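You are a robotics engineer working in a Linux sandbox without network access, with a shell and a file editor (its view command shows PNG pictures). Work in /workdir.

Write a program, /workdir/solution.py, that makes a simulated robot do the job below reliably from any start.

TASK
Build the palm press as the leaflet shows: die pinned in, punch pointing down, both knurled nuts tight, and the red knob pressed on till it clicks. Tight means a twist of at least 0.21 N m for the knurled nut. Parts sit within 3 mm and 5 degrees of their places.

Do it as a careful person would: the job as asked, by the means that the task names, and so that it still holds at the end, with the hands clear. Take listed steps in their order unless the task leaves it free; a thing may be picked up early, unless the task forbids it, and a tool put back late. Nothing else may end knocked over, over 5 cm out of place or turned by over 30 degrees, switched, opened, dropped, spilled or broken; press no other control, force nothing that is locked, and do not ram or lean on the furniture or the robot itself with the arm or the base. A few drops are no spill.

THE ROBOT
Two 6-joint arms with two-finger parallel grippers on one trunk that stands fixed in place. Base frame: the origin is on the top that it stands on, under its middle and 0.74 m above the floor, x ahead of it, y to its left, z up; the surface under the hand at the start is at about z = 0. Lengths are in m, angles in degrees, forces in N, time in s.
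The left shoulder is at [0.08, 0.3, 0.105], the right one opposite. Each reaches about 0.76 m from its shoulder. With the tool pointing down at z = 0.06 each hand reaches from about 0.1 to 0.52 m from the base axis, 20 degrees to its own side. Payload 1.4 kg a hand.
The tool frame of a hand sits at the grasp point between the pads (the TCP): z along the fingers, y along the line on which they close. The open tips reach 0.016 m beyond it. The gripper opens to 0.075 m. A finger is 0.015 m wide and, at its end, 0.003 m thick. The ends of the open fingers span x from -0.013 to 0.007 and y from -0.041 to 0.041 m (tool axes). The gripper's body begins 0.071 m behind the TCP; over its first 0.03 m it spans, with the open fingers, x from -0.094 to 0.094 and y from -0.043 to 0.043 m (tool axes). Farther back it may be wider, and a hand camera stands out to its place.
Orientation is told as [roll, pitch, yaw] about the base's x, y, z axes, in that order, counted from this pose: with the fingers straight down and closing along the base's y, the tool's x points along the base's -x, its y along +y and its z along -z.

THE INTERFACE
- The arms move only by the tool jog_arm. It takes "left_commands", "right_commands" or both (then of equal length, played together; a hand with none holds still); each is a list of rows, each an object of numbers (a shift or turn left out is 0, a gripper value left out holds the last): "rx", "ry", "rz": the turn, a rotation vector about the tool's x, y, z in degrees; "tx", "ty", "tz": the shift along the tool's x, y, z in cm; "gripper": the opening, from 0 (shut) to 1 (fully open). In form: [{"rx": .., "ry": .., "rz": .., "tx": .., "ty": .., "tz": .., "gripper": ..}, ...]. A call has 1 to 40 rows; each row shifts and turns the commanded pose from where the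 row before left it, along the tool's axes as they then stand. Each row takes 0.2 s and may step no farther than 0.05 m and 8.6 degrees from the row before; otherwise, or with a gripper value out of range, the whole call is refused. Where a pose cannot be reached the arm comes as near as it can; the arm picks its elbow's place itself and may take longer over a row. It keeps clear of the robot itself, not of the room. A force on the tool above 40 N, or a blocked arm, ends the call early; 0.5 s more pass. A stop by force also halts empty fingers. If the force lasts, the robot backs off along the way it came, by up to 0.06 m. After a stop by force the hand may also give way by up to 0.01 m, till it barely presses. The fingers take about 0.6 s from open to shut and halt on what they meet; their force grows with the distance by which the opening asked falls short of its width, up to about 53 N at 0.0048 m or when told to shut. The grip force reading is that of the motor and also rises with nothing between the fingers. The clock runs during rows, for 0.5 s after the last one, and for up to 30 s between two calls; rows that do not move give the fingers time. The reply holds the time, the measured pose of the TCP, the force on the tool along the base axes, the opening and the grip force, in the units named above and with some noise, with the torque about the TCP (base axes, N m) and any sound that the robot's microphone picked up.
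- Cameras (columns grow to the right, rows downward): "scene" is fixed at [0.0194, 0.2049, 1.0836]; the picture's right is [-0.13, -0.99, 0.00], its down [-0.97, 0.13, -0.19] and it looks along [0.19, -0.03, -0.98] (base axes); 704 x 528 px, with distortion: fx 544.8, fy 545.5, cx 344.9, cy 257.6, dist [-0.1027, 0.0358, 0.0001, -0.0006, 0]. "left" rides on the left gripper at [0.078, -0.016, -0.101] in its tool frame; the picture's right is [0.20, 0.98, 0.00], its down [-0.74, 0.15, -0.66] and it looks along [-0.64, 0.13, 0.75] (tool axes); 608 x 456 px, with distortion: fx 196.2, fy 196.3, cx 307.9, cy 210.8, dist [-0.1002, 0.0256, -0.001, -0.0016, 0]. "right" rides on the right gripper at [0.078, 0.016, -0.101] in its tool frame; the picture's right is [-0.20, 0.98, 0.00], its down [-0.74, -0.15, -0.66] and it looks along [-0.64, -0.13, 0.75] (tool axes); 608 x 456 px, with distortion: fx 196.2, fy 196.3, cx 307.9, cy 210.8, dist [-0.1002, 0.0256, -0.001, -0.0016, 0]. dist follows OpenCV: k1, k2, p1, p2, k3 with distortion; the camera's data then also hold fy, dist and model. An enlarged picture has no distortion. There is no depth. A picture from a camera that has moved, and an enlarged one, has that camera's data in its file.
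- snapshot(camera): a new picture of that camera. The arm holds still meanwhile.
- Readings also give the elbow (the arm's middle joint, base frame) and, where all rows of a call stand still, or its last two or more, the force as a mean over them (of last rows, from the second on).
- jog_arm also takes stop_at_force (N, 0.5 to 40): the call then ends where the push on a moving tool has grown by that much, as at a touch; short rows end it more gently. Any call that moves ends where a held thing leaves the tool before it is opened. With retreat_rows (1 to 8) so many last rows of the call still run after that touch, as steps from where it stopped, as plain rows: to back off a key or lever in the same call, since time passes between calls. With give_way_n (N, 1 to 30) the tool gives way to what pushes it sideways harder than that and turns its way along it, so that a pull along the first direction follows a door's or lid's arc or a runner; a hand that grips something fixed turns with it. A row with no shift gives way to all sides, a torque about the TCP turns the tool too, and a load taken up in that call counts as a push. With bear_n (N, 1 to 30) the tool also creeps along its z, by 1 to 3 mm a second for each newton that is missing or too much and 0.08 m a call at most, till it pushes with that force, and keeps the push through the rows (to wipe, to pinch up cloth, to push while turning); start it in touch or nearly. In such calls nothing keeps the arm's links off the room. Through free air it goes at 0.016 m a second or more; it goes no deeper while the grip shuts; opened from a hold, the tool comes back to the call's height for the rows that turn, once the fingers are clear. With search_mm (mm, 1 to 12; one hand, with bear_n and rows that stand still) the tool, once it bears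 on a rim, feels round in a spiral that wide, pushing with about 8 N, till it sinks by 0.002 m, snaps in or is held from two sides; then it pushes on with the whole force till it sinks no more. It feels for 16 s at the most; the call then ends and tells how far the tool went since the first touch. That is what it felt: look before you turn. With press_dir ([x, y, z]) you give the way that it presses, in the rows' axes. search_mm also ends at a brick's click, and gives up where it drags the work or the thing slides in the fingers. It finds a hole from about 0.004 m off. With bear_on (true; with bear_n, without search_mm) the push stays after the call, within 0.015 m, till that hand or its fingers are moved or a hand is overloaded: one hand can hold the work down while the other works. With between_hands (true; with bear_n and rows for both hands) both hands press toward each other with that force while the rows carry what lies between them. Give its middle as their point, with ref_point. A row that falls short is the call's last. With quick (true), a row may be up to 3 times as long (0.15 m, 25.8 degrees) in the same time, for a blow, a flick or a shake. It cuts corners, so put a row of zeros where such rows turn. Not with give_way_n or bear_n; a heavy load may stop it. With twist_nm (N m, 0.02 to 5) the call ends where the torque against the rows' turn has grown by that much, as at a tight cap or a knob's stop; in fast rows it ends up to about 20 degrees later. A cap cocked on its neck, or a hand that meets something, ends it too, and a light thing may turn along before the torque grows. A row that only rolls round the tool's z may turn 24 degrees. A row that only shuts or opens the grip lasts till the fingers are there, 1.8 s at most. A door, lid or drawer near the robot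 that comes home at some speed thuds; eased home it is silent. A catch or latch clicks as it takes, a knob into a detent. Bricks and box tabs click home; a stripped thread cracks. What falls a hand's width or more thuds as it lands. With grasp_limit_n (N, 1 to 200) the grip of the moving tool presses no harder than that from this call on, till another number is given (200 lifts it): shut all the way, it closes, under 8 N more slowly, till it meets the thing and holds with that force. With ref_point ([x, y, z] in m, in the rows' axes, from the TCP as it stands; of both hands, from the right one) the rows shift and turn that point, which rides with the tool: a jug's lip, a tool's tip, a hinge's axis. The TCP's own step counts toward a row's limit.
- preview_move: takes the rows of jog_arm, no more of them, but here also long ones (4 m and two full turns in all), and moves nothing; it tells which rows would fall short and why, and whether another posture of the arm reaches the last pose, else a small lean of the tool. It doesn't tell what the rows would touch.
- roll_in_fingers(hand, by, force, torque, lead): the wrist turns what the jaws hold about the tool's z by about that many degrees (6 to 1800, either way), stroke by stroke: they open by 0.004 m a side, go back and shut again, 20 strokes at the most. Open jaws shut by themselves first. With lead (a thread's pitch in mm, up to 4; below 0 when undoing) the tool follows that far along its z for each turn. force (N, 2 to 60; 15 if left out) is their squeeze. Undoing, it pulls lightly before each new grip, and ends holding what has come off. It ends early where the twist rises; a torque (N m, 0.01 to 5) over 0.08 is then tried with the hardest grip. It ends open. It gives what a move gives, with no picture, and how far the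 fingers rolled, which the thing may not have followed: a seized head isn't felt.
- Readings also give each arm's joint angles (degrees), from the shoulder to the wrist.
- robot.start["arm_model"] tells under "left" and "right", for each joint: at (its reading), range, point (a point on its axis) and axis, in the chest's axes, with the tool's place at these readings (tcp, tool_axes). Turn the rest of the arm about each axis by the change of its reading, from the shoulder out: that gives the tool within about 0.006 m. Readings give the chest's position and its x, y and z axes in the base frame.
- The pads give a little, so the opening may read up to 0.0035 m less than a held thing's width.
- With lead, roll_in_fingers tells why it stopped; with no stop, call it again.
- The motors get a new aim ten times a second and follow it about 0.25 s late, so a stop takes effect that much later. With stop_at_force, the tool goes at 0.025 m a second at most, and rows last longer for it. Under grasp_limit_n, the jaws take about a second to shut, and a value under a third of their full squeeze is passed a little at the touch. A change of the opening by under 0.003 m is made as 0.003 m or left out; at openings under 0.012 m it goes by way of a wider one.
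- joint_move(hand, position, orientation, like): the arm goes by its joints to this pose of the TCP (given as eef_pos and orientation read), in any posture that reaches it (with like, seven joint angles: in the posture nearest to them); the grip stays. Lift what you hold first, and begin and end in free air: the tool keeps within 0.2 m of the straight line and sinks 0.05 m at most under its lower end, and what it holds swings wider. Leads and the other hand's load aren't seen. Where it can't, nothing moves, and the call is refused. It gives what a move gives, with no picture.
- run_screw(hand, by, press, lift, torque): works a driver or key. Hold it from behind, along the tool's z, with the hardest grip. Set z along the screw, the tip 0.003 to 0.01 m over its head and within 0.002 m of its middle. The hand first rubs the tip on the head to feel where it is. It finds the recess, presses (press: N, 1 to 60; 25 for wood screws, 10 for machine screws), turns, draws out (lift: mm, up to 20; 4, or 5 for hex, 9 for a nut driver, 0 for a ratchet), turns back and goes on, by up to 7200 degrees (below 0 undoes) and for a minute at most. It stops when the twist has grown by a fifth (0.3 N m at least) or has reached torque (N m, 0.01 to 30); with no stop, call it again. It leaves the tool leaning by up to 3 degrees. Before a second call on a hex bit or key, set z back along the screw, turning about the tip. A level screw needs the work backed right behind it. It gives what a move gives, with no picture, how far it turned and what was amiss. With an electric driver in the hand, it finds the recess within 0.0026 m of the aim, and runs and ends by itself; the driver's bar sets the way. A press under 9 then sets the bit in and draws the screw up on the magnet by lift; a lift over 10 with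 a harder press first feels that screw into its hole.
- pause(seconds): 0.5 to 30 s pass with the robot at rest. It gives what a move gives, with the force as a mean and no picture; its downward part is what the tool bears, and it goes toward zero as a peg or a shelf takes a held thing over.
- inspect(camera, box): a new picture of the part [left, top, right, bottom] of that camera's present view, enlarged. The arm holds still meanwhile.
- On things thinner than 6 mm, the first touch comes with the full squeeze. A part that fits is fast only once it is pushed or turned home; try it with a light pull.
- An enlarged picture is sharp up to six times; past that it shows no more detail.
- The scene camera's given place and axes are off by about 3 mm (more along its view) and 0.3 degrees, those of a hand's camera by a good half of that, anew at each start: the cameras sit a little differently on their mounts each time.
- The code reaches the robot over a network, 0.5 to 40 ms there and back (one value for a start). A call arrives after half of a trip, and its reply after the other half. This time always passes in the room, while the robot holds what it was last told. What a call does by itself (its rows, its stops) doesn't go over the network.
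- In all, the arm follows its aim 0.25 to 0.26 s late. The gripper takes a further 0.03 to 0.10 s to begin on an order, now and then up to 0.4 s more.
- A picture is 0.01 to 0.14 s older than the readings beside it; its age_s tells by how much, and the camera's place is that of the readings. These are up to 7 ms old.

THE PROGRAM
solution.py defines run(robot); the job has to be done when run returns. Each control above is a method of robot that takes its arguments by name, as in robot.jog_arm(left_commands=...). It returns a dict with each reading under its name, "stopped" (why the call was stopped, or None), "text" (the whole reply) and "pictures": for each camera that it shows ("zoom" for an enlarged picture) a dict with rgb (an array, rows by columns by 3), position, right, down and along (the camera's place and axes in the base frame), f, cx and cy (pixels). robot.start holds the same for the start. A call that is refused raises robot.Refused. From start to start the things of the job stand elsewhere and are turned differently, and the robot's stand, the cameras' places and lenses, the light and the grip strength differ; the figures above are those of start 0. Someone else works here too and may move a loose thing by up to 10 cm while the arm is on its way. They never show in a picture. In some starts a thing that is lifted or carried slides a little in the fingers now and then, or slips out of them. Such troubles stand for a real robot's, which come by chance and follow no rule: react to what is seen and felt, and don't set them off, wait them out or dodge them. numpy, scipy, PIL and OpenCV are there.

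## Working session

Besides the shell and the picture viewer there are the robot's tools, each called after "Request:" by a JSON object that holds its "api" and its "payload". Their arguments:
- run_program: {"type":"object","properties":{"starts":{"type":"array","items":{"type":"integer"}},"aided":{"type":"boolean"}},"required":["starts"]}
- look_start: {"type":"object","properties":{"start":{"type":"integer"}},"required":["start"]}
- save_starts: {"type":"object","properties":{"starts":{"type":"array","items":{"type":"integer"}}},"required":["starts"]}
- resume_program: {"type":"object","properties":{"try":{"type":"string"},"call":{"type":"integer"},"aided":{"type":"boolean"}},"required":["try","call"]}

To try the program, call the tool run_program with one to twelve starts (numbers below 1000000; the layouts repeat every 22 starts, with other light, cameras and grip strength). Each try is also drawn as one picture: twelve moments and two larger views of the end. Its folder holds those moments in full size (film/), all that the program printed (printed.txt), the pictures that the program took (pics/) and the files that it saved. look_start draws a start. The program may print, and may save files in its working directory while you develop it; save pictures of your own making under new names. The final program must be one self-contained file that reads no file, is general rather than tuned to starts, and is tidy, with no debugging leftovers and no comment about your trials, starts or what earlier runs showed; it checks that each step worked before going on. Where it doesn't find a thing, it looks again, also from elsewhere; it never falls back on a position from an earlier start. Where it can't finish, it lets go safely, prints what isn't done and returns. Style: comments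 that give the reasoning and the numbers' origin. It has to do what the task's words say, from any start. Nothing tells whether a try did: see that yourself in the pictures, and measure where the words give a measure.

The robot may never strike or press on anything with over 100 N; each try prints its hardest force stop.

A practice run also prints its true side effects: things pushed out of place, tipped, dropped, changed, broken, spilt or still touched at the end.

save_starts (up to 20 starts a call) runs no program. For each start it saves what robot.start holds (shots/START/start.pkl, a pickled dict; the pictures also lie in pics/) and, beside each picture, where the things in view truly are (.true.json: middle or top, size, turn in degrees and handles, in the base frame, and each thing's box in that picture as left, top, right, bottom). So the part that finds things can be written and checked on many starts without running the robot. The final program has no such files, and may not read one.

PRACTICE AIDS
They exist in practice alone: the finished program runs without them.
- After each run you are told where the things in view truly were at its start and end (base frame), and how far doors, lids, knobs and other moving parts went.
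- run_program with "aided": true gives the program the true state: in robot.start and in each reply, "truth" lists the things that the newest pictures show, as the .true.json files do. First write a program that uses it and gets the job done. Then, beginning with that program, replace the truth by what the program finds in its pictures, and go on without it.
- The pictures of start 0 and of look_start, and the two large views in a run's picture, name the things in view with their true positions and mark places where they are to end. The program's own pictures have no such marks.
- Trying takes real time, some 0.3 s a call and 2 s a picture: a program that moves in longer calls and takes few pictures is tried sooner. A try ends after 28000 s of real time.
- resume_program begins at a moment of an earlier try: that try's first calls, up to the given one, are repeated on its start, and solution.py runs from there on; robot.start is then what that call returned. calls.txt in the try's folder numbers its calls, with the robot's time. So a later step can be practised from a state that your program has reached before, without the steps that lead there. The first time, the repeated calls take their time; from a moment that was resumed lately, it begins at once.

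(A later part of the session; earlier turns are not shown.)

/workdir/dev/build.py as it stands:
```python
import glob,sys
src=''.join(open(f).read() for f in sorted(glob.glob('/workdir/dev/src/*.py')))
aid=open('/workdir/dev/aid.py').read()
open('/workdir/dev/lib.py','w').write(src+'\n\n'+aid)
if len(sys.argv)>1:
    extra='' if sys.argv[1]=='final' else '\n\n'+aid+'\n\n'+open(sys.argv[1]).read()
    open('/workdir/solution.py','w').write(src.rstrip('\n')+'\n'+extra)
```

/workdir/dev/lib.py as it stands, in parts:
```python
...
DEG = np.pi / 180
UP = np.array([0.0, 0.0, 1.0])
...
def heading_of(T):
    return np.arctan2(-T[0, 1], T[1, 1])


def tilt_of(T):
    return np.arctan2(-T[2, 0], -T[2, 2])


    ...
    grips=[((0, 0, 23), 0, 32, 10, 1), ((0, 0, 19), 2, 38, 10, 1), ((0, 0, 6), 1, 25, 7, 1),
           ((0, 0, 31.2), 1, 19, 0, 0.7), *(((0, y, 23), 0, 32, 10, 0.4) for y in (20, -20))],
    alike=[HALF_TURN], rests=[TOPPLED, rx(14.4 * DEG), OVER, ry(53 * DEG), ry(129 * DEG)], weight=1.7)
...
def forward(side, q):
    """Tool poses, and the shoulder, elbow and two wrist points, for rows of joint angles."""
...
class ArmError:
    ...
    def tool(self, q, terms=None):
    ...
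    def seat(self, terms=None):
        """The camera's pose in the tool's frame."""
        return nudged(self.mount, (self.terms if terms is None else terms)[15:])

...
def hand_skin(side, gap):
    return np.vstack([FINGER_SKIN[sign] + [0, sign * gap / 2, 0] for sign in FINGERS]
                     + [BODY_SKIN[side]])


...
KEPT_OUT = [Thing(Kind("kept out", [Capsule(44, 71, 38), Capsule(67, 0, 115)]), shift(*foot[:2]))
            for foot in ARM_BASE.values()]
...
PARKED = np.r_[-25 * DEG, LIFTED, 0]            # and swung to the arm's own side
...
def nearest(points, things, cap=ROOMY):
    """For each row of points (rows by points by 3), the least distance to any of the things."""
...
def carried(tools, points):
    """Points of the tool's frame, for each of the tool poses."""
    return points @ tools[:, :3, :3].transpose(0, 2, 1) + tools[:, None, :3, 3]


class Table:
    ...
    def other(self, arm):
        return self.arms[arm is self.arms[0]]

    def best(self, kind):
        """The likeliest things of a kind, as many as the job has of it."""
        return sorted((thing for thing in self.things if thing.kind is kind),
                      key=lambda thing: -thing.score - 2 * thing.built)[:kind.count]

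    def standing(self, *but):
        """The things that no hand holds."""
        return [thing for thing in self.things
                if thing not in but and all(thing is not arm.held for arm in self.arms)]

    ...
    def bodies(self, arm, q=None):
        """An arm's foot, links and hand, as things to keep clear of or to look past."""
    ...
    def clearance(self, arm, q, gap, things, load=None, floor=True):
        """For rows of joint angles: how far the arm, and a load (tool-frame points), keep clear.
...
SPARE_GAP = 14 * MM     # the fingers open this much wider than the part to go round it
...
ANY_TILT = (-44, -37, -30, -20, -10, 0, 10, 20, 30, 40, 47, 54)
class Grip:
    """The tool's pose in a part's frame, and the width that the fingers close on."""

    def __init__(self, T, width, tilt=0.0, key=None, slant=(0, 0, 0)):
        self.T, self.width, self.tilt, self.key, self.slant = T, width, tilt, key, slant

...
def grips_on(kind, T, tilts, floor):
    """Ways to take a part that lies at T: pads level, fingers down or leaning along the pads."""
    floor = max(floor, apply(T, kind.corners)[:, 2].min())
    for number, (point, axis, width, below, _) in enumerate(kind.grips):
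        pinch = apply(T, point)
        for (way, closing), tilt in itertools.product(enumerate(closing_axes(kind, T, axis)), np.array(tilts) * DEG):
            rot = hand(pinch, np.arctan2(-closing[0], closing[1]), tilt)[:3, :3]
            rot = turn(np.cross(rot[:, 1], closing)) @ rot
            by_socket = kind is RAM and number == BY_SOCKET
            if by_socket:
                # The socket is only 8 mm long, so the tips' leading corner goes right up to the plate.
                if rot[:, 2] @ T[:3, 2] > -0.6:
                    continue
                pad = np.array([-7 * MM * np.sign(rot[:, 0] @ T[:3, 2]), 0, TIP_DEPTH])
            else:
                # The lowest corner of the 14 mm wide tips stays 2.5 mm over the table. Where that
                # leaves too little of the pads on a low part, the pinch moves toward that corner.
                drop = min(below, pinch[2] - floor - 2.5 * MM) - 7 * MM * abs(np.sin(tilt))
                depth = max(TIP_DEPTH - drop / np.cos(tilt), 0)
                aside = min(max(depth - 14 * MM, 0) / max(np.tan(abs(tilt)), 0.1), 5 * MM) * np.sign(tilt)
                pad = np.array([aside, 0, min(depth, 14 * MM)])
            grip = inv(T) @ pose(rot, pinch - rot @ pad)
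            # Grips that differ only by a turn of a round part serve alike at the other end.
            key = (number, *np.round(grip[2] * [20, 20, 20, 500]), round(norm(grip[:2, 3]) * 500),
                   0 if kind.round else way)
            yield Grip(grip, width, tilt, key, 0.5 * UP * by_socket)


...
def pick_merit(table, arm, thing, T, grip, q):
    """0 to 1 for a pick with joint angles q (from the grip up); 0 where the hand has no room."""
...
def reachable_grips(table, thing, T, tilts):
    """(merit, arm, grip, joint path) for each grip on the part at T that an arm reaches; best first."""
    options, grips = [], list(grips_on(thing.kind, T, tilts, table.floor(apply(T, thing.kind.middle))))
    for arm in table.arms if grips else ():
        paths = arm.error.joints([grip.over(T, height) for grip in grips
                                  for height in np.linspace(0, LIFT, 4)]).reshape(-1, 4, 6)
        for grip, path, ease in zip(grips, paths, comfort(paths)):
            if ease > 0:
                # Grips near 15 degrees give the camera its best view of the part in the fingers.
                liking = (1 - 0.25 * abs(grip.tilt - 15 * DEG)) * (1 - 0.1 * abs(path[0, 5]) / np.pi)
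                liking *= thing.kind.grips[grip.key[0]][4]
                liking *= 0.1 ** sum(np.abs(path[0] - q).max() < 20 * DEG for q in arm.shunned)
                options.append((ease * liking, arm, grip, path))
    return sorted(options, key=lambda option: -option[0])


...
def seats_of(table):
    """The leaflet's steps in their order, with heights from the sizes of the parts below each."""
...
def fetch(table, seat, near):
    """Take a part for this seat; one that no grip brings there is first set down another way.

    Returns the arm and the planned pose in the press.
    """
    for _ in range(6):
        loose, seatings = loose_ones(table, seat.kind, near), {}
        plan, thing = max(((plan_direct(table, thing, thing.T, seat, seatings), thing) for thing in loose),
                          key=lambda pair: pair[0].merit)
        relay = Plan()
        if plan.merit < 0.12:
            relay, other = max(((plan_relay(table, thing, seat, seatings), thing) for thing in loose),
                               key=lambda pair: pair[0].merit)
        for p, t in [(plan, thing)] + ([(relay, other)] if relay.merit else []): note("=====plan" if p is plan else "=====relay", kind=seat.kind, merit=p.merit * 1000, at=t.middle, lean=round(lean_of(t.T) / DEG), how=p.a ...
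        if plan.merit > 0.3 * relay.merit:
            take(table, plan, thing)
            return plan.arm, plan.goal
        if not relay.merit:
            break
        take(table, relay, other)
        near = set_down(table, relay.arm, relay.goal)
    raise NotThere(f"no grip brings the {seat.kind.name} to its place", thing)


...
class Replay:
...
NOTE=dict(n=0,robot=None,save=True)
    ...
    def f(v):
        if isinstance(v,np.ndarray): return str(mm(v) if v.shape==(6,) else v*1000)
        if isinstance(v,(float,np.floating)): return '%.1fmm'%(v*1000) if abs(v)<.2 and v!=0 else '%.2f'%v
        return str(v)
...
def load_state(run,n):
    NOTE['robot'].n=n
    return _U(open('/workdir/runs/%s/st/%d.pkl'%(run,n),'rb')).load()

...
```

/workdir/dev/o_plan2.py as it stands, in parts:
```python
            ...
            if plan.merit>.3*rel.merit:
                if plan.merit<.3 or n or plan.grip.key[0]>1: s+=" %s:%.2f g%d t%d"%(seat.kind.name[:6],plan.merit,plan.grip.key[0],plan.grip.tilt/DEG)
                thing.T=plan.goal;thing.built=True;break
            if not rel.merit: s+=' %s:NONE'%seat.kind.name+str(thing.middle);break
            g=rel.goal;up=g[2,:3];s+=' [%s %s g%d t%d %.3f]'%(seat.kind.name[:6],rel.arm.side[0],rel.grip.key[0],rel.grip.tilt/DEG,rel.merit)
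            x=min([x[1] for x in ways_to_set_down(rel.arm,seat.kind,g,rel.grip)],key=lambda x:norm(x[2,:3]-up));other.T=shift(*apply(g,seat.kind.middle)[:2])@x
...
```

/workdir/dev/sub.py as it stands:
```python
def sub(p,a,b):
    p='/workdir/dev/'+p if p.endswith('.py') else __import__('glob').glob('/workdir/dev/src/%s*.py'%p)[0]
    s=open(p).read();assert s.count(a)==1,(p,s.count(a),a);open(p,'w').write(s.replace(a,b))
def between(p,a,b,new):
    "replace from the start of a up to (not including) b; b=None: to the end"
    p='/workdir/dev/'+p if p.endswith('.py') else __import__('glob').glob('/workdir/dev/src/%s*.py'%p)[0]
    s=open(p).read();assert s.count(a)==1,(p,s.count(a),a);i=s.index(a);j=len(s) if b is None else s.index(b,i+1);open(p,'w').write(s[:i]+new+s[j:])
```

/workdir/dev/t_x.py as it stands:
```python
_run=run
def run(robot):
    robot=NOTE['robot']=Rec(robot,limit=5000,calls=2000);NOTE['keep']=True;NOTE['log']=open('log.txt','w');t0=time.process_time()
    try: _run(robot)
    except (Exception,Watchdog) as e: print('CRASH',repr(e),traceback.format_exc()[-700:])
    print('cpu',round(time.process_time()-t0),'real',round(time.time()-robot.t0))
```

```bash
cd /workdir/dev; cat > e6.py <<'E'
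from sub import *
sub('25','1, 19, 0, 0.7), *(((0, y, 23), 0, 32, 10, 0.4)','1, 19, 0, 1), *(((0, y, 23), 0, 32, 10, 0.3)')
sub('70','''tilt=0.0, key=None, slant=(0, 0, 0)):
        self.T, self.width, self.tilt, self.key, self.slant = T, width, tilt, key, slant''','''liking=1.0, key=None, slant=(0, 0, 0)):
        self.T, self.width, self.liking, self.key, self.slant = T, width, liking, key, slant''')
sub('70','(point, axis, width, below, _) in enumerate','(point, axis, width, below, liking) in enumerate')
sub('70','''            yield Grip(grip, width, tilt, key, 0.5 * UP * by_socket)''','''            # Grips near 15 degrees give the camera its best view of the part in the fingers,
            # and a ram plate that stands upright is safer held by its plate.
            liked = liking * (1 - 0.25 * abs(tilt - 15 * DEG)) * (0.1 if by_socket and T[2, 2] > 0.9 else 1)
            yield Grip(grip, width, liked, key, 0.5 * UP * by_socket)''')
between('70','''                # Grips near 15 degrees give the camera its best view of the part in the fingers.
                liking = (1''','''                liking *= 0.1 ** sum''','''                liking = grip.liking * (1 - 0.1 * abs(path[0, 5]) / np.pi)
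''')
sub('90','round(p.grip.tilt / DEG)','round(tilt_of(t.T @ p.grip.T) / DEG)')
E
python3 e6.py && python3 build.py t_x.py; sed -i 's/plan.grip.tilt\/DEG/tilt_of(thing.T@plan.grip.T)\/DEG/; s/rel.grip.tilt\/DEG/tilt_of(other.T@rel.grip.T)\/DEG/' o_plan2.py o_relay.py;  (python3 o_plan2.py 0 2 7 9 13 > /tmp/p1 2>&1 &  python3 o_plan2.py 14 15 20 > /tmp/p2 2>&1; wait); cat /tmp/p1 /tmp/p2
```

```text
0  [die l g0 t10 0.965] die:0.52 g0 t10 [ram pl l g0 t-20 0.597] ram pl:0.80 g0 t20 11s
2  [ram pl l g0 t-10 0.885] ram pl:0.83 g0 t20 7s
7  [die l g0 t10 0.898] die:0.47 g0 t20 8s
9  [ram pl l g0 t0 0.924] ram pl:0.80 g0 t20 9s
13  colla:missing ram pl:0.33 g3 t47 5s
14  [die pi r g0 t-29 0.091] die pi:0.63 g0 t29 ram pl:0.23 g3 t40 11s
15  ram pl:0.24 g5 t20 7s
20  die:0.26 g0 t-10 ram pl:0.17 g4 t19 7s
```

```bash
cd /workdir/dev; sed -i 's/limit=5000,calls=2000/limit=3200,calls=1800/' t_x.py; python3 build.py t_x.py; python3 -c "import ast;ast.parse(open('/workdir/solution.py').read())"
```

```text
(no output)
```

Request:
{"api": "run_program", "payload": {"starts": [100,103,104,106,107,108,109,71,72,73,83,45], "aided": true}}

```text
start 100: the program ran to its end; ended at 1413 s after 903 calls; force stops 0; side effects: none; picture: runs/033_start100/film.png
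truly, at the start (base frame, m): brass die middle [0.43, 0.21, 0.01], turned -100.0 degrees; red die pin middle [0.163, -0.065, 0.018], turned -127.0 degrees; ram plate middle [0.394, -0.05, 0.019], turned 104.0 degrees; green crosshead middle [0.399, -0.345, 0.006], turned -104.0 degrees; push rod middle [0.203, -0.325, 0.049], turned -108.0 degrees; brass collar middle [0.29, 0.016, 0.01], turned 106.0 degrees; yellow press spring middle [0.236, 0.309, 0.02], turned -6.0 degrees; white spacer middle [0.227, -0.386, 0.014], turned -19.0 degrees; brass collar middle [0.101, 0.097, 0.01], turned 144.0 degrees; yellow press spring middle [0.475, -0.033, 0.02], turned -43.0 degrees; white spacer middle [0.201, -0.187, 0.014], turned 177.0 degrees; red palm knob middle [0.437, -0.216, 0.015], turned 55.0 degrees; knurled nut middle [0.135, -0.16, 0.009], turned 49.0 degrees; knurled nut middle [0.323, -0.52, 0.009], turned -62.0 degrees; pin block middle [0.212, -0.299, 0.011], turned -108.0 degrees; wooden rest middle [0.405, 0.09, 0.012], turned -90.0 degrees
truly, at the end (base frame, m): brass die middle [0.28, -0.12, 0.034], turned -90.0 degrees; red die pin middle [0.259, -0.121, 0.031], turned -142.0 degrees; ram plate middle [0.296, -0.121, 0.087], turned 90.0 degrees; green crosshead middle [0.297, -0.121, 0.134], turned -90.0 degrees; push rod middle [0.297, -0.12, 0.14], turned -30.0 degrees; brass collar middle [0.297, -0.063, 0.034], turned 89.0 degrees; yellow press spring middle [0.297, -0.178, 0.064], turned -111.0 degrees; white spacer middle [0.297, -0.062, 0.112], turned 110.0 degrees; brass collar middle [0.297, -0.179, 0.034], turned 68.0 degrees; yellow press spring middle [0.296, -0.062, 0.064], turned -28.0 degrees; white spacer middle [0.297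, -0.178, 0.112], turned -140.0 degrees; red palm knob middle [0.297, -0.12, 0.186], turned 70.0 degrees; knurled nut middle [0.297, -0.178, 0.149], turned 58.0 degrees; knurled nut middle [0.297, -0.062, 0.149], turned 39.0 degrees; pin block middle [0.212, -0.299, 0.011], turned -108.0 degrees; press base middle [0.285, -0.12, 0.074], turned -90.0 degrees
The nut is tight: it bore 0.54 N m after 6.0 turns.
The nut is tight: it bore 0.64 N m after 6.4 turns.
The press is built.
cpu 60 real 1066

start 103: the program ran to its end; ended at 1355 s after 857 calls; force stops 0; side effects: none; picture: runs/033_start103/film.png
truly, at the start (base frame, m): brass die middle [0.254, 0.433, 0.01], turned -72.0 degrees; red die pin middle [0.338, -0.144, 0.018], turned -164.0 degrees; ram plate middle [0.449, 0.338, 0.019], turned 79.0 degrees; green crosshead middle [0.347, -0.289, 0.006], turned 137.0 degrees; push rod middle [0.236, -0.147, 0.049], turned -60.0 degrees; brass collar middle [0.362, 0.409, 0.01], turned -69.0 degrees; yellow press spring middle [0.298, 0.23, 0.02], turned 86.0 degrees; white spacer middle [0.078, 0.062, 0.014], turned 22.0 degrees; brass collar middle [0.222, 0.263, 0.01], turned -173.0 degrees; white spacer middle [0.064, -0.125, 0.014], turned -125.0 degrees; red palm knob middle [0.531, -0.149, 0.015], turned -69.0 degrees; knurled nut middle [0.434, 0.159, 0.009], turned -89.0 degrees; knurled nut middle [0.308, -0.07, 0.009], turned 50.0 degrees; wooden rest middle [0.405, 0.29, 0.012], turned -90.0 degrees; press base middle [0.285, 0.08, 0.074], turned -90.0 degrees; yellow webbing roll middle [0.625, -0.37, 0.013], turned -90.0 degrees
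truly, at the end (base frame, m): brass die middle [0.28, 0.08, 0.034], turned -90.0 degrees; red die pin middle [0.258, 0.08, 0.031], turned -165.0 degrees; ram plate middle [0.297, 0.08, 0.087], turned -90.0 degrees; green crosshead middle [0.297, 0.08, 0.134], turned -90.0 degrees; push rod middle [0.297, 0.08, 0.14], turned -30.0 degrees; brass collar middle [0.297, 0.138, 0.034], turned -114.0 degrees; yellow press spring middle [0.296, 0.138, 0.064], turned 72.0 degrees; white spacer middle [0.297, 0.022, 0.112], turned 112.0 degrees; brass collar middle [0.297, 0.022, 0.034], turned 122.0 degrees; yellow press spring middle [0.297, 0.022, 0.064], turned -85.0 degrees; white spacer middle [0.297, 0.138, 0.112], turned -37.0 degrees; red palm knob middle [0.297, 0.08, 0.186], turned -69.0 degrees; knurled nut middle [0.297, 0.022, 0.149], turned -131.0 degrees; knurled nut middle [0.297, 0.138, 0.149], turned 64.0 degrees; wooden rest middle [0.405, 0.29, 0.012], turned -90.0 degrees; pin block middle [0.221, -0.124, 0.011], turned -62.0 degrees
The nut is tight: it bore 0.54 N m after 6.1 turns.
The nut is tight: it bore 0.59 N m after 6.7 turns.
The press is built.
cpu 48 real 1016

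start 104: the program ran to its end; ended at 1427 s after 884 calls; force stops 0; side effects: none; picture: runs/033_start104/film.png
truly, at the start (base frame, m): brass die middle [0.175, 0.134, 0.01], turned 84.0 degrees; red die pin middle [0.189, -0.125, 0.018], turned -27.0 degrees; ram plate middle [0.415, 0.233, 0.019], turned 56.0 degrees; green crosshead middle [0.4, -0.456, 0.006], turned -91.0 degrees; push rod middle [0.284, -0.326, 0.049], turned -57.0 degrees; brass collar middle [0.239, 0.053, 0.01], turned 165.0 degrees; yellow press spring middle [0.446, -0.003, 0.02], turned 157.0 degrees; white spacer middle [0.213, -0.446, 0.014], turned -4.0 degrees; brass collar middle [0.348, 0.026, 0.01], turned 38.0 degrees; yellow press spring middle [0.269, 0.134, 0.02], turned 115.0 degrees; white spacer middle [0.033, -0.163, 0.014], turned -69.0 degrees; red palm knob middle [0.262, -0.519, 0.015], turned 49.0 degrees; knurled nut middle [0.188, 0.055, 0.009], turned 150.0 degrees; knurled nut middle [0.426, -0.189, 0.009], turned 158.0 degrees; pin block middle [0.269, -0.303, 0.011], turned -57.0 degrees; press base middle [0.285, -0.12, 0.074], turned -90.0 degrees
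truly, at the end (base frame, m): brass die middle [0.281, -0.121, 0.034], turned -90.0 degrees; red die pin middle [0.259, -0.12, 0.031], turned -13.0 degrees; ram plate middle [0.297, -0.12, 0.087], turned -90.0 degrees; green crosshead middle [0.297, -0.12, 0.134], turned 90.0 degrees; push rod middle [0.297, -0.12, 0.14], turned -16.0 degrees; brass collar middle [0.297, -0.178, 0.034], turned 166.0 degrees; yellow press spring middle [0.298, -0.178, 0.064], turned 141.0 degrees; white spacer middle [0.298, -0.062, 0.112], turned 103.0 degrees; brass collar middle [0.298, -0.062, 0.034], turned 38.0 degrees; yellow press spring middle [0.298, -0.062, 0.064], turned 100.0 degrees; white spacer middle [0.298, -0.178, 0.112], turned -24.0 degrees; red palm knob middle [0.297, -0.12, 0.186], turned 124.0 degrees; knurled nut middle [0.297, -0.062, 0.149], turned 121.0 degrees; knurled nut middle [0.297, -0.178, 0.149], turned 145.0 degrees; pin block middle [0.268, -0.304, 0.011], turned -58.0 degrees; press base middle [0.285, -0.12, 0.074], turned -90.0 degrees
The nut is tight: it bore 0.73 N m after 6.4 turns.
The nut is tight: it bore 0.56 N m after 6.2 turns.
The press is built.
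cpu 51 real 1104

start 106: the program ran to its end; ended at 1844 s after 1199 calls; force stops 0; side effects: none; picture: runs/033_start106/film.png
truly, at the start (base frame, m): brass die middle [0.383, 0.084, 0.01], turned -178.0 degrees; red die pin middle [0.154, -0.232, 0.018], turned 84.0 degrees; ram plate middle [0.461, -0.028, 0.019], turned 105.0 degrees; green crosshead middle [0.349, -0.196, 0.006], turned 86.0 degrees; push rod middle [0.141, -0.039, 0.049], turned -109.0 degrees; brass collar middle [0.148, 0.236, 0.01], turned 136.0 degrees; yellow press spring middle [0.375, 0.158, 0.02], turned -39.0 degrees; white spacer middle [0.208, -0.343, 0.014], turned -72.0 degrees; brass collar middle [0.308, 0.507, 0.01], turned 177.0 degrees; yellow press spring middle [0.43, 0.399, 0.02], turned -92.0 degrees; white spacer middle [0.113, -0.126, 0.014], turned 3.0 degrees; red palm knob middle [0.452, -0.208, 0.015], turned -131.0 degrees; knurled nut middle [0.39, -0.065, 0.009], turned 155.0 degrees; wooden rest middle [0.405, 0.29, 0.012], turned -90.0 degrees; press base middle [0.285, 0.08, 0.074], turned -90.0 degrees; yellow webbing roll middle [0.625, -0.37, 0.013], turned -90.0 degrees
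truly, at the end (base frame, m): brass die middle [0.281, 0.08, 0.034], turned -90.0 degrees; red die pin middle [0.259, 0.08, 0.031], turned -81.0 degrees; ram plate middle [0.298, 0.08, 0.087], turned 90.0 degrees; green crosshead middle [0.297, 0.08, 0.134], turned 90.0 degrees; push rod middle [0.297, 0.08, 0.14], turned -76.0 degrees; brass collar middle [0.297, 0.022, 0.034], turned -30.0 degrees; yellow press spring middle [0.297, 0.022, 0.064], turned -105.0 degrees; white spacer middle [0.297, 0.022, 0.112], turned 48.0 degrees; brass collar middle [0.297, 0.138, 0.034], turned 102.0 degrees; yellow press spring middle [0.297, 0.138, 0.064], turned -137.0 degrees; white spacer middle [0.297, 0.138, 0.112], turned 63.0 degrees; red palm knob middle [0.297, 0.08, 0.186], turned -87.0 degrees; knurled nut middle [0.297, 0.138, 0.149], turned 143.0 degrees; knurled nut middle [0.297, 0.022, 0.149], turned -122.0 degrees; wooden rest middle [0.405, 0.29, 0.012], turned -90.0 degrees; press base middle [0.285, 0.08, 0.074], turned -90.0 degrees
Trouble with the die: the left arm stopped: stopped in row 8 (left hand): the held thing left the tool; the commanded pose is now the measured one.
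Trouble with the crosshead: the left hand is held 9 mm off its aim.
Trouble with the knurled nut: the knurled nut does not sit in the fingers as it was taken.
Trouble with the knurled nut: the knurled nut does not sit in the fingers as it was taken.
The nut is tight: it bore 0.54 N m after 6.9 turns.
Trouble with the knurled nut: the knurled nut does not sit in the fingers as it was taken.
Trouble with the knurled nut: the knurled nut does not sit in the fingers as it was taken.
The nut is tight: it bore 0.52 N m after 5.9 turns.
The press is built.
cpu 79 real 1432

start 107: the program ran to its end; ended at 1726 s after 1072 calls; force stops 0; side effects: none; picture: runs/033_start107/film.png
truly, at the start (base frame, m): brass die middle [0.319, 0.109, 0.01], turned -134.0 degrees; red die pin middle [0.139, -0.264, 0.018], turned -48.0 degrees; ram plate middle [0.194, 0.235, 0.019], turned 92.0 degrees; green crosshead middle [0.378, -0.157, 0.006], turned -94.0 degrees; push rod middle [0.331, -0.351, 0.049], turned -87.0 degrees; brass collar middle [0.227, 0.023, 0.01], turned -99.0 degrees; yellow press spring middle [0.511, 0.15, 0.02], turned -157.0 degrees; white spacer middle [0.402, -0.519, 0.014], turned -176.0 degrees; brass collar middle [0.146, -0.032, 0.01], turned -103.0 degrees; yellow press spring middle [0.194, -0.028, 0.02], turned 42.0 degrees; white spacer middle [0.403, -0.455, 0.014], turned 15.0 degrees; knurled nut middle [0.386, -0.041, 0.009], turned 157.0 degrees; knurled nut middle [0.15, -0.116, 0.009], turned 120.0 degrees; pin block middle [0.33, -0.324, 0.011], turned -87.0 degrees; wooden rest middle [0.405, 0.09, 0.012], turned -90.0 degrees; press base middle [0.285, -0.12, 0.074], turned -90.0 degrees
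truly, at the end (base frame, m): brass die middle [0.281, -0.121, 0.034], turned -90.0 degrees; red die pin middle [0.26, -0.12, 0.031], turned 102.0 degrees; ram plate middle [0.297, -0.12, 0.087], turned 90.0 degrees; green crosshead middle [0.297, -0.119, 0.134], turned 90.0 degrees; push rod middle [0.297, -0.12, 0.14], turned -46.0 degrees; brass collar middle [0.297, -0.063, 0.034], turned -134.0 degrees; yellow press spring middle [0.297, -0.178, 0.064], turned 157.0 degrees; white spacer middle [0.297, -0.178, 0.112], turned -116.0 degrees; brass collar middle [0.297, -0.178, 0.034], turned -114.0 degrees; yellow press spring middle [0.297, -0.062, 0.064], turned -27.0 degrees; white spacer middle [0.297, -0.062, 0.112], turned 90.0 degrees; red palm knob middle [0.297, -0.12, 0.186], turned 178.0 degrees; knurled nut middle [0.297, -0.178, 0.149], turned -171.0 degrees; knurled nut middle [0.297, -0.062, 0.149], turned 129.0 degrees; pin block middle [0.329, -0.325, 0.011], turned -88.0 degrees; press base middle [0.285, -0.12, 0.074], turned -90.0 degrees
Trouble with the crosshead: the crosshead does not go in.
Trouble with the crosshead: the crosshead is pushed 7 mm aside.
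The nut is tight: it bore 0.55 N m after 5.9 turns.
The nut is tight: it bore 0.51 N m after 6.1 turns.
The press is built.
cpu 54 real 1348

start 108: the program ran to its end; ended at 1464 s after 912 calls; force stops 0; side effects: none; picture: runs/033_start108/film.png
truly, at the start (base frame, m): brass die middle [0.254, 0.25, 0.01], turned 106.0 degrees; red die pin middle [0.329, 0.015, 0.018], turned 4.0 degrees; ram plate middle [0.401, 0.286, 0.019], turned -81.0 degrees; green crosshead middle [0.448, -0.289, 0.006], turned -168.0 degrees; push rod middle [0.201, -0.167, 0.049], turned -69.0 degrees; brass collar middle [0.355, 0.4, 0.01], turned -174.0 degrees; yellow press spring middle [0.344, 0.124, 0.02], turned 35.0 degrees; white spacer middle [0.408, 0.085, 0.014], turned -51.0 degrees; brass collar middle [0.219, 0.326, 0.01], turned -125.0 degrees; yellow press spring middle [0.073, 0.088, 0.02], turned 129.0 degrees; white spacer middle [0.233, -0.236, 0.014], turned 36.0 degrees; red palm knob middle [0.319, -0.417, 0.015], turned -145.0 degrees; knurled nut middle [0.425, -0.125, 0.009], turned -176.0 degrees; knurled nut middle [0.315, -0.136, 0.009], turned 145.0 degrees; wooden rest middle [0.355, 0.24, 0.012], turned -90.0 degrees; yellow webbing roll middle [0.575, -0.42, 0.013], turned -90.0 degrees
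truly, at the end (base frame, m): brass die middle [0.23, 0.03, 0.034], turned -90.0 degrees; red die pin middle [0.209, 0.03, 0.031], turned 3.0 degrees; ram plate middle [0.247, 0.029, 0.087], turned 90.0 degrees; green crosshead middle [0.247, 0.029, 0.134], turned -90.0 degrees; push rod middle [0.247, 0.029, 0.14], turned -54.0 degrees; brass collar middle [0.247, 0.088, 0.034], turned 123.0 degrees; yellow press spring middle [0.247, 0.088, 0.064], turned 16.0 degrees; white spacer middle [0.247, 0.088, 0.112], turned -66.0 degrees; brass collar middle [0.247, -0.028, 0.034], turned 129.0 degrees; yellow press spring middle [0.248, -0.028, 0.064], turned 83.0 degrees; white spacer middle [0.247, -0.028, 0.112], turned 126.0 degrees; red palm knob middle [0.247, 0.029, 0.186], turned -56.0 degrees; knurled nut middle [0.247, -0.028, 0.149], turned -130.0 degrees; knurled nut middle [0.247, 0.088, 0.149], turned 119.0 degrees; wooden rest middle [0.355, 0.24, 0.012], turned -90.0 degrees; blue cord spool middle [0.585, 0.49, 0.045], turned -90.0 degrees
The nut is tight: it bore 0.50 N m after 6.0 turns.
The nut is tight: it bore 0.53 N m after 6.1 turns.
The press is built.
cpu 49 real 1123

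start 109: the program ran to its end; ended at 1439 s after 903 calls; force stops 0; side effects: none; picture: runs/033_start109/film.png
truly, at the start (base frame, m): brass die middle [0.402, 0.184, 0.01], turned 23.0 degrees; red die pin middle [0.137, 0.17, 0.018], turned 54.0 degrees; ram plate middle [0.268, 0.27, 0.019], turned 51.0 degrees; green crosshead middle [0.195, -0.387, 0.006], turned 159.0 degrees; push rod middle [0.125, -0.069, 0.049], turned -72.0 degrees; brass collar middle [0.336, 0.372, 0.01], turned -17.0 degrees; yellow press spring middle [0.143, 0.448, 0.02], turned -121.0 degrees; white spacer middle [0.433, -0.243, 0.014], turned -169.0 degrees; brass collar middle [0.401, 0.115, 0.01], turned 87.0 degrees; yellow press spring middle [0.457, 0.398, 0.02], turned 130.0 degrees; white spacer middle [0.214, -0.064, 0.014], turned 147.0 degrees; red palm knob middle [0.394, -0.019, 0.015], turned -161.0 degrees; knurled nut middle [0.425, -0.086, 0.009], turned 105.0 degrees; knurled nut middle [0.214, -0.121, 0.009], turned -154.0 degrees; wooden rest middle [0.405, 0.29, 0.012], turned -90.0 degrees; press base middle [0.285, 0.08, 0.074], turned -90.0 degrees
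truly, at the end (base frame, m): brass die middle [0.28, 0.08, 0.034], turned -90.0 degrees; red die pin middle [0.259, 0.079, 0.031], turned 25.0 degrees; ram plate middle [0.296, 0.08, 0.087], turned -90.0 degrees; green crosshead middle [0.296, 0.079, 0.134], turned -90.0 degrees; push rod middle [0.296, 0.08, 0.14], turned -30.0 degrees; brass collar middle [0.297, 0.138, 0.034], turned -77.0 degrees; yellow press spring middle [0.297, 0.022, 0.064], turned 88.0 degrees; white spacer middle [0.297, 0.022, 0.112], turned -124.0 degrees; brass collar middle [0.296, 0.022, 0.034], turned 68.0 degrees; white spacer middle [0.297, 0.138, 0.112], turned -179.0 degrees; red palm knob middle [0.296, 0.08, 0.186], turned -130.0 degrees; knurled nut middle [0.297, 0.022, 0.149], turned 108.0 degrees; knurled nut middle [0.297, 0.138, 0.149], turned -126.0 degrees; wooden rest middle [0.405, 0.29, 0.012], turned -90.0 degrees; press base middle [0.285, 0.08, 0.074], turned -90.0 degrees
The nut is tight: it bore 0.57 N m after 6.2 turns.
The nut is tight: it bore 0.54 N m after 6.2 turns.
The press is built.
cpu 53 real 1123

start 71: the program ran to its end; ended at 399 s after 280 calls; force stops 0; side effects: none; picture: runs/033_start71/film.png
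truly, at the start (base frame, m): brass die middle [0.122, 0.075, 0.01], turned -167.0 degrees; ram plate middle [0.364, 0.308, 0.019], turned -138.0 degrees; green crosshead middle [0.383, -0.202, 0.006], turned 35.0 degrees; push rod middle [0.228, -0.213, 0.049], turned -102.0 degrees; brass collar middle [0.094, -0.027, 0.01], turned -128.0 degrees; yellow press spring middle [0.196, 0.068, 0.02], turned -33.0 degrees; white spacer middle [0.391, 0.017, 0.014], turned 151.0 degrees; brass collar middle [0.138, 0.307, 0.01], turned -118.0 degrees; yellow press spring middle [0.239, 0.293, 0.02], turned -168.0 degrees; white spacer middle [0.055, -0.125, 0.014], turned -37.0 degrees; red palm knob middle [0.35, -0.405, 0.015], turned -78.0 degrees; knurled nut middle [0.265, 0.119, 0.009], turned 158.0 degrees; knurled nut middle [0.441, 0.036, 0.009], turned 58.0 degrees; wooden rest middle [0.405, 0.19, 0.012], turned -90.0 degrees; pin block middle [0.234, -0.186, 0.011], turned -102.0 degrees; blue cord spool middle [0.635, 0.44, 0.045], turned -90.0 degrees
truly, at the end (base frame, m): brass die middle [0.281, -0.02, 0.034], turned -90.0 degrees; red die pin middle [0.258, -0.02, 0.031], turned 63.0 degrees; ram plate middle [0.364, 0.308, 0.019], turned -138.0 degrees; green crosshead middle [0.383, -0.202, 0.006], turned 35.0 degrees; push rod middle [0.228, -0.213, 0.049], turned -102.0 degrees; yellow press spring middle [0.196, 0.068, 0.02], turned -33.0 degrees; brass collar middle [0.138, 0.307, 0.01], turned -118.0 degrees; yellow press spring middle [0.239, 0.293, 0.02], turned -168.0 degrees; white spacer middle [0.055, -0.125, 0.014], turned -37.0 degrees; red palm knob middle [0.35, -0.405, 0.015], turned -78.0 degrees; knurled nut middle [0.265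, 0.119, 0.009], turned 158.0 degrees; pin block middle [0.234, -0.186, 0.011], turned -102.0 degrees; wooden rest middle [0.405, 0.19, 0.012], turned -90.0 degrees; blue cord spool middle [0.635, 0.44, 0.045], turned -90.0 degrees; yellow webbing roll middle [0.625, -0.47, 0.013], turned -90.0 degrees
Trouble with the collar: no grip brings the collar to its place.
Trouble with the collar: no grip brings the collar to its place.
Trouble with the collar: no grip brings the collar to its place.
Trouble with the collar: no grip brings the collar to its place.
Trouble with the collar: no grip brings the collar to its place.
Trouble with the collar: no grip brings the collar to its place.
Trouble with the collar: no grip brings the collar to its place.
Trouble with the collar: no grip brings the collar to its place.
Trouble with the collar: no grip brings the collar to its place.
Trouble with the collar: no grip brings the collar to its place.
Trouble with the collar: no grip brings the collar to its place.
Trouble with the collar: no grip brings the collar to its place.
Stopped: the collar could not be built in. Not built in: collar, spring, spring, ram plate, spacer, spacer, crosshead, knurled nut, knurled nut, push rod, knob.
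cpu 85 real 362

start 72: the program ran to its end; ended at 1515 s after 953 calls; force stops 0; side effects: none; picture: runs/033_start72/film.png
truly, at the start (base frame, m): brass die middle [0.391, -0.005, 0.01], turned 13.0 degrees; red die pin middle [0.405, -0.222, 0.018], turned 165.0 degrees; ram plate middle [0.458, 0.445, 0.019], turned 132.0 degrees; green crosshead middle [0.239, -0.24, 0.006], turned -20.0 degrees; push rod middle [0.215, -0.121, 0.049], turned -59.0 degrees; brass collar middle [0.33, 0.249, 0.01], turned -28.0 degrees; yellow press spring middle [0.181, 0.057, 0.02], turned -177.0 degrees; white spacer middle [0.283, -0.124, 0.014], turned 125.0 degrees; brass collar middle [0.082, 0.105, 0.01], turned 102.0 degrees; yellow press spring middle [0.241, 0.223, 0.02], turned 36.0 degrees; white spacer middle [0.407, 0.083, 0.014], turned 28.0 degrees; red palm knob middle [0.387, -0.13, 0.015], turned 118.0 degrees; knurled nut middle [0.134, 0.09, 0.009], turned -174.0 degrees; knurled nut middle [0.456, -0.245, 0.009], turned 64.0 degrees; wooden rest middle [0.405, 0.29, 0.012], turned -90.0 degrees; press base middle [0.285, 0.08, 0.074], turned -90.0 degrees
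truly, at the end (base frame, m): brass die middle [0.281, 0.08, 0.034], turned -90.0 degrees; red die pin middle [0.258, 0.08, 0.031], turned -149.0 degrees; ram plate middle [0.297, 0.079, 0.087], turned 90.0 degrees; green crosshead middle [0.296, 0.079, 0.134], turned 90.0 degrees; push rod middle [0.296, 0.079, 0.14], turned -28.0 degrees; brass collar middle [0.297, 0.138, 0.034], turned -51.0 degrees; yellow press spring middle [0.297, 0.139, 0.064], turned -145.0 degrees; white spacer middle [0.297, 0.138, 0.112], turned 125.0 degrees; brass collar middle [0.296, 0.022, 0.034], turned 179.0 degrees; yellow press spring middle [0.297, 0.022, 0.064], turned -9.0 degrees; red palm knob middle [0.296, 0.079, 0.186], turned 118.0 degrees; knurled nut middle [0.297, 0.138, 0.149], turned -114.0 degrees; knurled nut middle [0.297, 0.022, 0.149], turned 100.0 degrees; wooden rest middle [0.405, 0.29, 0.012], turned -90.0 degrees; pin block middle [0.199, -0.094, 0.011], turned -59.0 degrees; press base middle [0.285, 0.08, 0.074], turned -90.0 degrees
Trouble with the collar: the collar is not where it was seen.
Trouble with the collar: no free way for the right arm.
Trouble with the collar: the collar is held up 82 mm over its place.
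The nut is tight: it bore 0.52 N m after 6.1 turns.
The nut is tight: it bore 0.51 N m after 6.3 turns.
The press is built.
cpu 70 real 1144

start 73: the program ran to its end; ended at 1625 s after 1042 calls; force stops 0; side effects: none; picture: runs/033_start73/film.png
truly, at the start (base frame, m): brass die middle [0.309, 0.403, 0.01], turned 151.0 degrees; red die pin middle [0.273, -0.155, 0.018], turned -71.0 degrees; ram plate middle [0.524, 0.267, 0.019], turned 92.0 degrees; green crosshead middle [0.358, -0.227, 0.006], turned -70.0 degrees; push rod middle [0.141, -0.172, 0.049], turned -87.0 degrees; brass collar middle [0.417, 0.026, 0.01], turned 85.0 degrees; yellow press spring middle [0.225, 0.111, 0.02], turned -19.0 degrees; white spacer middle [0.317, -0.33, 0.014], turned 84.0 degrees; brass collar middle [0.177, 0.036, 0.01], turned -124.0 degrees; yellow press spring middle [0.293, 0.108, 0.02], turned 72.0 degrees; white spacer middle [0.234, -0.422, 0.014], turned 96.0 degrees; red palm knob middle [0.347, -0.484, 0.015], turned 36.0 degrees; knurled nut middle [0.435, -0.055, 0.009], turned -174.0 degrees; knurled nut middle [0.185, -0.307, 0.009], turned -158.0 degrees; wooden rest middle [0.405, 0.19, 0.012], turned -90.0 degrees; blue cord spool middle [0.635, 0.44, 0.045], turned -90.0 degrees
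truly, at the end (base frame, m): brass die middle [0.281, -0.02, 0.034], turned -90.0 degrees; red die pin middle [0.259, -0.02, 0.031], turned -56.0 degrees; ram plate middle [0.297, -0.02, 0.087], turned 90.0 degrees; green crosshead middle [0.296, -0.02, 0.134], turned -90.0 degrees; push rod middle [0.296, -0.02, 0.14], turned -61.0 degrees; brass collar middle [0.297, 0.038, 0.034], turned 77.0 degrees; yellow press spring middle [0.297, 0.038, 0.064], turned -18.0 degrees; white spacer middle [0.297, 0.038, 0.112], turned 161.0 degrees; brass collar middle [0.297, -0.079, 0.034], turned -153.0 degrees; yellow press spring middle [0.297, -0.079, 0.064], turned 33.0 degrees; white spacer middle [0.297, -0.078, 0.112], turned -174.0 degrees; red palm knob middle [0.296, -0.02, 0.186], turned 112.0 degrees; knurled nut middle [0.297, 0.038, 0.149], turned -175.0 degrees; knurled nut middle [0.297, -0.078, 0.149], turned -130.0 degrees; wooden rest middle [0.405, 0.19, 0.012], turned -90.0 degrees; pin block middle [0.139, -0.147, 0.011], turned -87.0 degrees
The nut is tight: it bore 0.58 N m after 6.0 turns.
The nut is tight: it bore 0.59 N m after 6.3 turns.
The press is built.
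cpu 59 real 1249

start 83: the program ran to its end; ended at 1354 s after 837 calls; force stops 0; side effects: none; picture: runs/033_start83/film.png
truly, at the start (base frame, m): brass die middle [0.109, -0.013, 0.01], turned 170.0 degrees; red die pin middle [0.235, -0.244, 0.018], turned 180.0 degrees; ram plate middle [0.353, 0.181, 0.022], turned -89.0 degrees; green crosshead middle [0.364, -0.048, 0.006], turned 120.0 degrees; push rod middle [0.235, -0.181, 0.049], turned -106.0 degrees; brass collar middle [0.087, 0.153, 0.01], turned 42.0 degrees; yellow press spring middle [0.28, 0.2, 0.02], turned -27.0 degrees; white spacer middle [0.277, -0.259, 0.014], turned 130.0 degrees; brass collar middle [0.059, 0.059, 0.01], turned -68.0 degrees; yellow press spring middle [0.133, 0.22, 0.02], turned -156.0 degrees; white spacer middle [0.256, -0.449, 0.014], turned 116.0 degrees; red palm knob middle [0.041, -0.081, 0.015], turned -173.0 degrees; knurled nut middle [0.244, -0.331, 0.009], turned 12.0 degrees; knurled nut middle [0.178, -0.356, 0.009], turned 145.0 degrees; wooden rest middle [0.355, 0.24, 0.012], turned -90.0 degrees; leaflet middle [0.551, 0.166, 0.133], turned -86.0 degrees
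truly, at the end (base frame, m): brass die middle [0.231, 0.03, 0.034], turned -90.0 degrees; red die pin middle [0.209, 0.03, 0.031], turned -91.0 degrees; ram plate middle [0.246, 0.03, 0.087], turned -90.0 degrees; green crosshead middle [0.247, 0.029, 0.134], turned 90.0 degrees; push rod middle [0.247, 0.029, 0.14], turned -91.0 degrees; brass collar middle [0.247, -0.028, 0.034], turned 12.0 degrees; yellow press spring middle [0.247, 0.088, 0.064], turned -57.0 degrees; yellow press spring middle [0.247, -0.029, 0.064], turned 114.0 degrees; red palm knob middle [0.247, 0.029, 0.186], turned 96.0 degrees; knurled nut middle [0.247, 0.088, 0.149], turned 104.0 degrees; knurled nut middle [0.247, -0.028, 0.149], turned 132.0 degrees; wooden rest middle [0.355, 0.241, 0.012], turned -90.0 degrees; pin block middle [0.242, -0.153, 0.011], turned -106.0 degrees; blue cord spool middle [0.585, 0.49, 0.045], turned -90.0 degrees; yellow webbing roll middle [0.575, -0.42, 0.013], turned -90.0 degrees; leaflet middle [0.551, 0.166, 0.133], turned -86.0 degrees
The nut is tight: it bore 0.65 N m after 6.4 turns.
The nut is tight: it bore 0.68 N m after 6.1 turns.
The press is built.
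cpu 58 real 1006

start 45: the program ran to its end; ended at 1734 s after 1102 calls; force stops 0; side effects: none; picture: runs/033_start45/film.png
truly, at the start (base frame, m): brass die middle [0.254, 0.39, 0.01], turned 166.0 degrees; red die pin middle [0.322, 0.125, 0.018], turned 93.0 degrees; ram plate middle [0.423, -0.001, 0.019], turned 70.0 degrees; green crosshead middle [0.431, -0.305, 0.006], turned -79.0 degrees; push rod middle [0.187, -0.215, 0.049], turned -122.0 degrees; brass collar middle [0.231, 0.152, 0.01], turned -81.0 degrees; yellow press spring middle [0.453, 0.305, 0.02], turned 35.0 degrees; white spacer middle [0.431, -0.113, 0.014], turned 137.0 degrees; brass collar middle [0.105, 0.191, 0.01], turned 94.0 degrees; yellow press spring middle [0.27, 0.114, 0.02], turned -10.0 degrees; white spacer middle [0.372, -0.109, 0.014], turned -5.0 degrees; red palm knob middle [0.244, -0.332, 0.015], turned 70.0 degrees; knurled nut middle [0.383, -0.196, 0.009], turned -177.0 degrees; knurled nut middle [0.303, -0.441, 0.009], turned 168.0 degrees; wooden rest middle [0.405, 0.19, 0.012], turned -90.0 degrees; pin block middle [0.201, -0.192, 0.011], turned -122.0 degrees
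truly, at the end (base frame, m): brass die middle [0.28, -0.02, 0.034], turned -90.0 degrees; red die pin middle [0.259, -0.02, 0.031], turned 108.0 degrees; ram plate middle [0.297, -0.02, 0.087], turned 90.0 degrees; green crosshead middle [0.296, -0.02, 0.134], turned 90.0 degrees; push rod middle [0.296, -0.02, 0.14], turned -61.0 degrees; brass collar middle [0.297, 0.038, 0.034], turned -81.0 degrees; yellow press spring middle [0.297, 0.038, 0.064], turned -9.0 degrees; white spacer middle [0.297, -0.078, 0.112], turned 152.0 degrees; brass collar middle [0.297, -0.079, 0.034], turned 155.0 degrees; yellow press spring middle [0.297, -0.078, 0.064], turned -26.0 degrees; white spacer middle [0.297, 0.038, 0.112], turned -55.0 degrees; red palm knob middle [0.296, -0.02, 0.186], turned 176.0 degrees; knurled nut middle [0.297, 0.038, 0.149], turned -146.0 degrees; knurled nut middle [0.297, -0.078, 0.149], turned 108.0 degrees; pin block middle [0.201, -0.192, 0.011], turned -122.0 degrees; wooden rest middle [0.405, 0.19, 0.012], turned -90.0 degrees
Trouble with the knurled nut: the right arm stopped: stopped in row 9 (right hand): the held thing left the tool; the commanded pose is now the measured one.
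The nut is tight: it bore 0.61 N m after 6.2 turns.
Trouble with the knurled nut: the right arm stopped: stopped in row 10 (right hand): the held thing left the tool; the commanded pose is now the measured one.
The nut is tight: it bore 0.71 N m after 6.0 turns.
The press is built.
cpu 76 real 1364
```

```bash
cd /workdir/dev; cat > o_71.py <<'E'
from lib import *
class N: n=0
NOTE['robot']=N()
run=sys.argv[1];fs=sorted(int(f[:-4]) for f in os.listdir('/workdir/runs/%s/st'%run))
tb,num=load_state(run,fs[int(sys.argv[2])]);seat=seats_of(tb)[num]
thing=[t for t in tb.best(seat.kind) if not t.built][0];print(thing.middle*1000,[a.error.terms[10:13]*1000 for a in tb.arms])
for merit,arm,grip,path in reachable_grips(tb,thing,thing.T,ANY_TILT):
    gap=grip.width+SPARE_GAP;skin=hand_skin(arm.side,gap)
    ko=nearest(carried(forward(arm.side,path)[0],skin),KEPT_OUT).min()
    P=carried(arm.error.tool(path),skin)
    foot=nearest(P,[tb.bodies(a)[0] for a in tb.arms]).min();th=nearest(P,tb.standing(thing)).min();oth=nearest(P,tb.bodies(tb.other(arm),PARKED)).min()
    if ko>-.008: print(arm.side,grip.key[0],'h%d t%d'%(heading_of(thing.T@grip.T)/DEG,tilt_of(thing.T@grip.T)/DEG),'m%.2f ko %.0f foot %.0f things %.0f other %.0f all %.0f floor %.0f'%(merit,ko*1e3,foot*1e3,th*1e3,oth*1e3,tb.clearance(arm,path,gap,tb.standing(thing),floor=False).min()*1e3,P[...,2].min()*1e3),'%.2f'%pick_merit(tb,arm,thing,thing.T,grip,path))
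E
python3 o_71.py 033_start71 -1 | head -50
```

```text
[130.87 305.18   9.94] [array([ 0.  ,  0.  , -0.96]), array([-10.18,  -1.41,  -1.52])]
left 0 h60 t-19 m0.84 ko -5 foot 4 things 30 other 30 all -10 floor 3 0.00
left 0 h45 t-29 m0.80 ko -8 foot 7 things 23 other 30 all -8 floor 3 0.00
left 0 h60 t-29 m0.80 ko -0 foot 4 things 30 other 30 all -5 floor 3 0.00
left 0 h0 t-36 m0.77 ko -4 foot 12 things -7 other 30 all -19 floor 3 0.00
left 0 h15 t-36 m0.77 ko -3 foot 13 things -7 other 30 all -16 floor 3 0.00
left 0 h-14 t-36 m0.77 ko -7 foot 10 things -6 other 30 all -24 floor 3 0.00
left 0 h30 t-37 m0.77 ko -1 foot 11 things 5 other 30 all -9 floor 3 0.00
left 0 h45 t-36 m0.77 ko 1 foot 7 things 23 other 30 all -1 floor 3 0.00
left 0 h60 t-37 m0.77 ko 5 foot 4 things 30 other 30 all -2 floor 3 0.00
left 0 h75 t-37 m0.77 ko -4 foot 3 things 30 other 30 all -9 floor 3 0.00
left 0 h45 t-43 m0.74 ko 9 foot 7 things 23 other 30 all -1 floor -10 0.00
left 0 h-44 t-43 m0.74 ko -5 foot 6 things 5 other 30 all -21 floor -10 0.00
left 0 h60 t-44 m0.74 ko 6 foot 5 things 30 other 30 all 2 floor -10 0.00
left 0 h75 t-44 m0.74 ko -3 foot 4 things 30 other 30 all -6 floor -10 0.00
left 0 h-29 t-44 m0.72 ko 1 foot 9 things -9 other 30 all -21 floor -10 0.00
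left 0 h30 t-43 m0.67 ko 12 foot 12 things 5 other 30 all -7 floor -10 0.00
left 0 h-14 t-43 m0.66 ko 8 foot 14 things -8 other 30 all -19 floor -10 0.00
left 0 h15 t-44 m0.63 ko 12 foot 17 things -9 other 30 all -12 floor -10 0.00
left 0 h0 t-43 m0.63 ko 11 foot 19 things -7 other 30 all -14 floor -10 0.00
left 2 h60 t-19 m0.08 ko -5 foot 5 things 30 other 30 all -13 floor 11 0.00
left 2 h45 t-29 m0.08 ko -4 foot 8 things 25 other 30 all -4 floor 11 0.00
left 2 h60 t-29 m0.08 ko 0 foot 5 things 30 other 30 all -7 floor 11 0.00
left 2 h60 t-37 m0.08 ko 4 foot 5 things 30 other 30 all -3 floor 11 0.00
left 2 h75 t-37 m0.08 ko -6 foot 3 things 30 other 30 all -11 floor 11 0.00
left 2 h45 t-36 m0.07 ko 6 foot 8 things 24 other 30 all 0 floor 11 0.00
left 2 h75 t-44 m0.07 ko -3 foot 4 things 30 other 30 all -8 floor -2 0.00
left 2 h-29 t-36 m0.07 ko -8 foot 10 things -6 other 30 all -23 floor 11 0.00
left 2 h-59 t-44 m0.07 ko -5 foot 4 things 24 other 30 all -20 floor -2 0.00
left 2 h30 t-37 m0.07 ko 3 foot 13 things 5 other 30 all -8 floor 11 0.00
left 2 h-14 t-36 m0.07 ko -2 foot 15 things -5 other 30 all -23 floor 11 0.00
left 2 h15 t-36 m0.06 ko 2 foot 18 things -7 other 30 all -15 floor 11 0.00
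left 2 h0 t-36 m0.06 ko 1 foot 19 things -5 other 30 all -18 floor 11 0.00
left 2 h60 t-44 m0.06 ko 6 foot 5 things 30 other 30 all 0 floor -2 0.00
left 2 h-44 t-43 m0.06 ko -0 foot 7 things 5 other 30 all -21 floor -2 0.00
left 2 h45 t-43 m0.05 ko 10 foot 9 things 23 other 30 all -0 floor -2 0.00
left 2 h-29 t-44 m0.05 ko 6 foot 10 things -9 other 30 all -20 floor -2 0.00
left 2 h30 t-43 m0.05 ko 15 foot 13 things 5 other 30 all -6 floor -2 0.00
left 2 h-14 t-43 m0.04 ko 12 foot 15 things -7 other 30 all -18 floor -2 0.00
left 2 h15 t-44 m0.04 ko 16 foot 18 things -8 other 30 all -11 floor -2 0.00
left 2 h0 t-43 m0.04 ko 16 foot 20 things -6 other 30 all -13 floor -2 0.00
```

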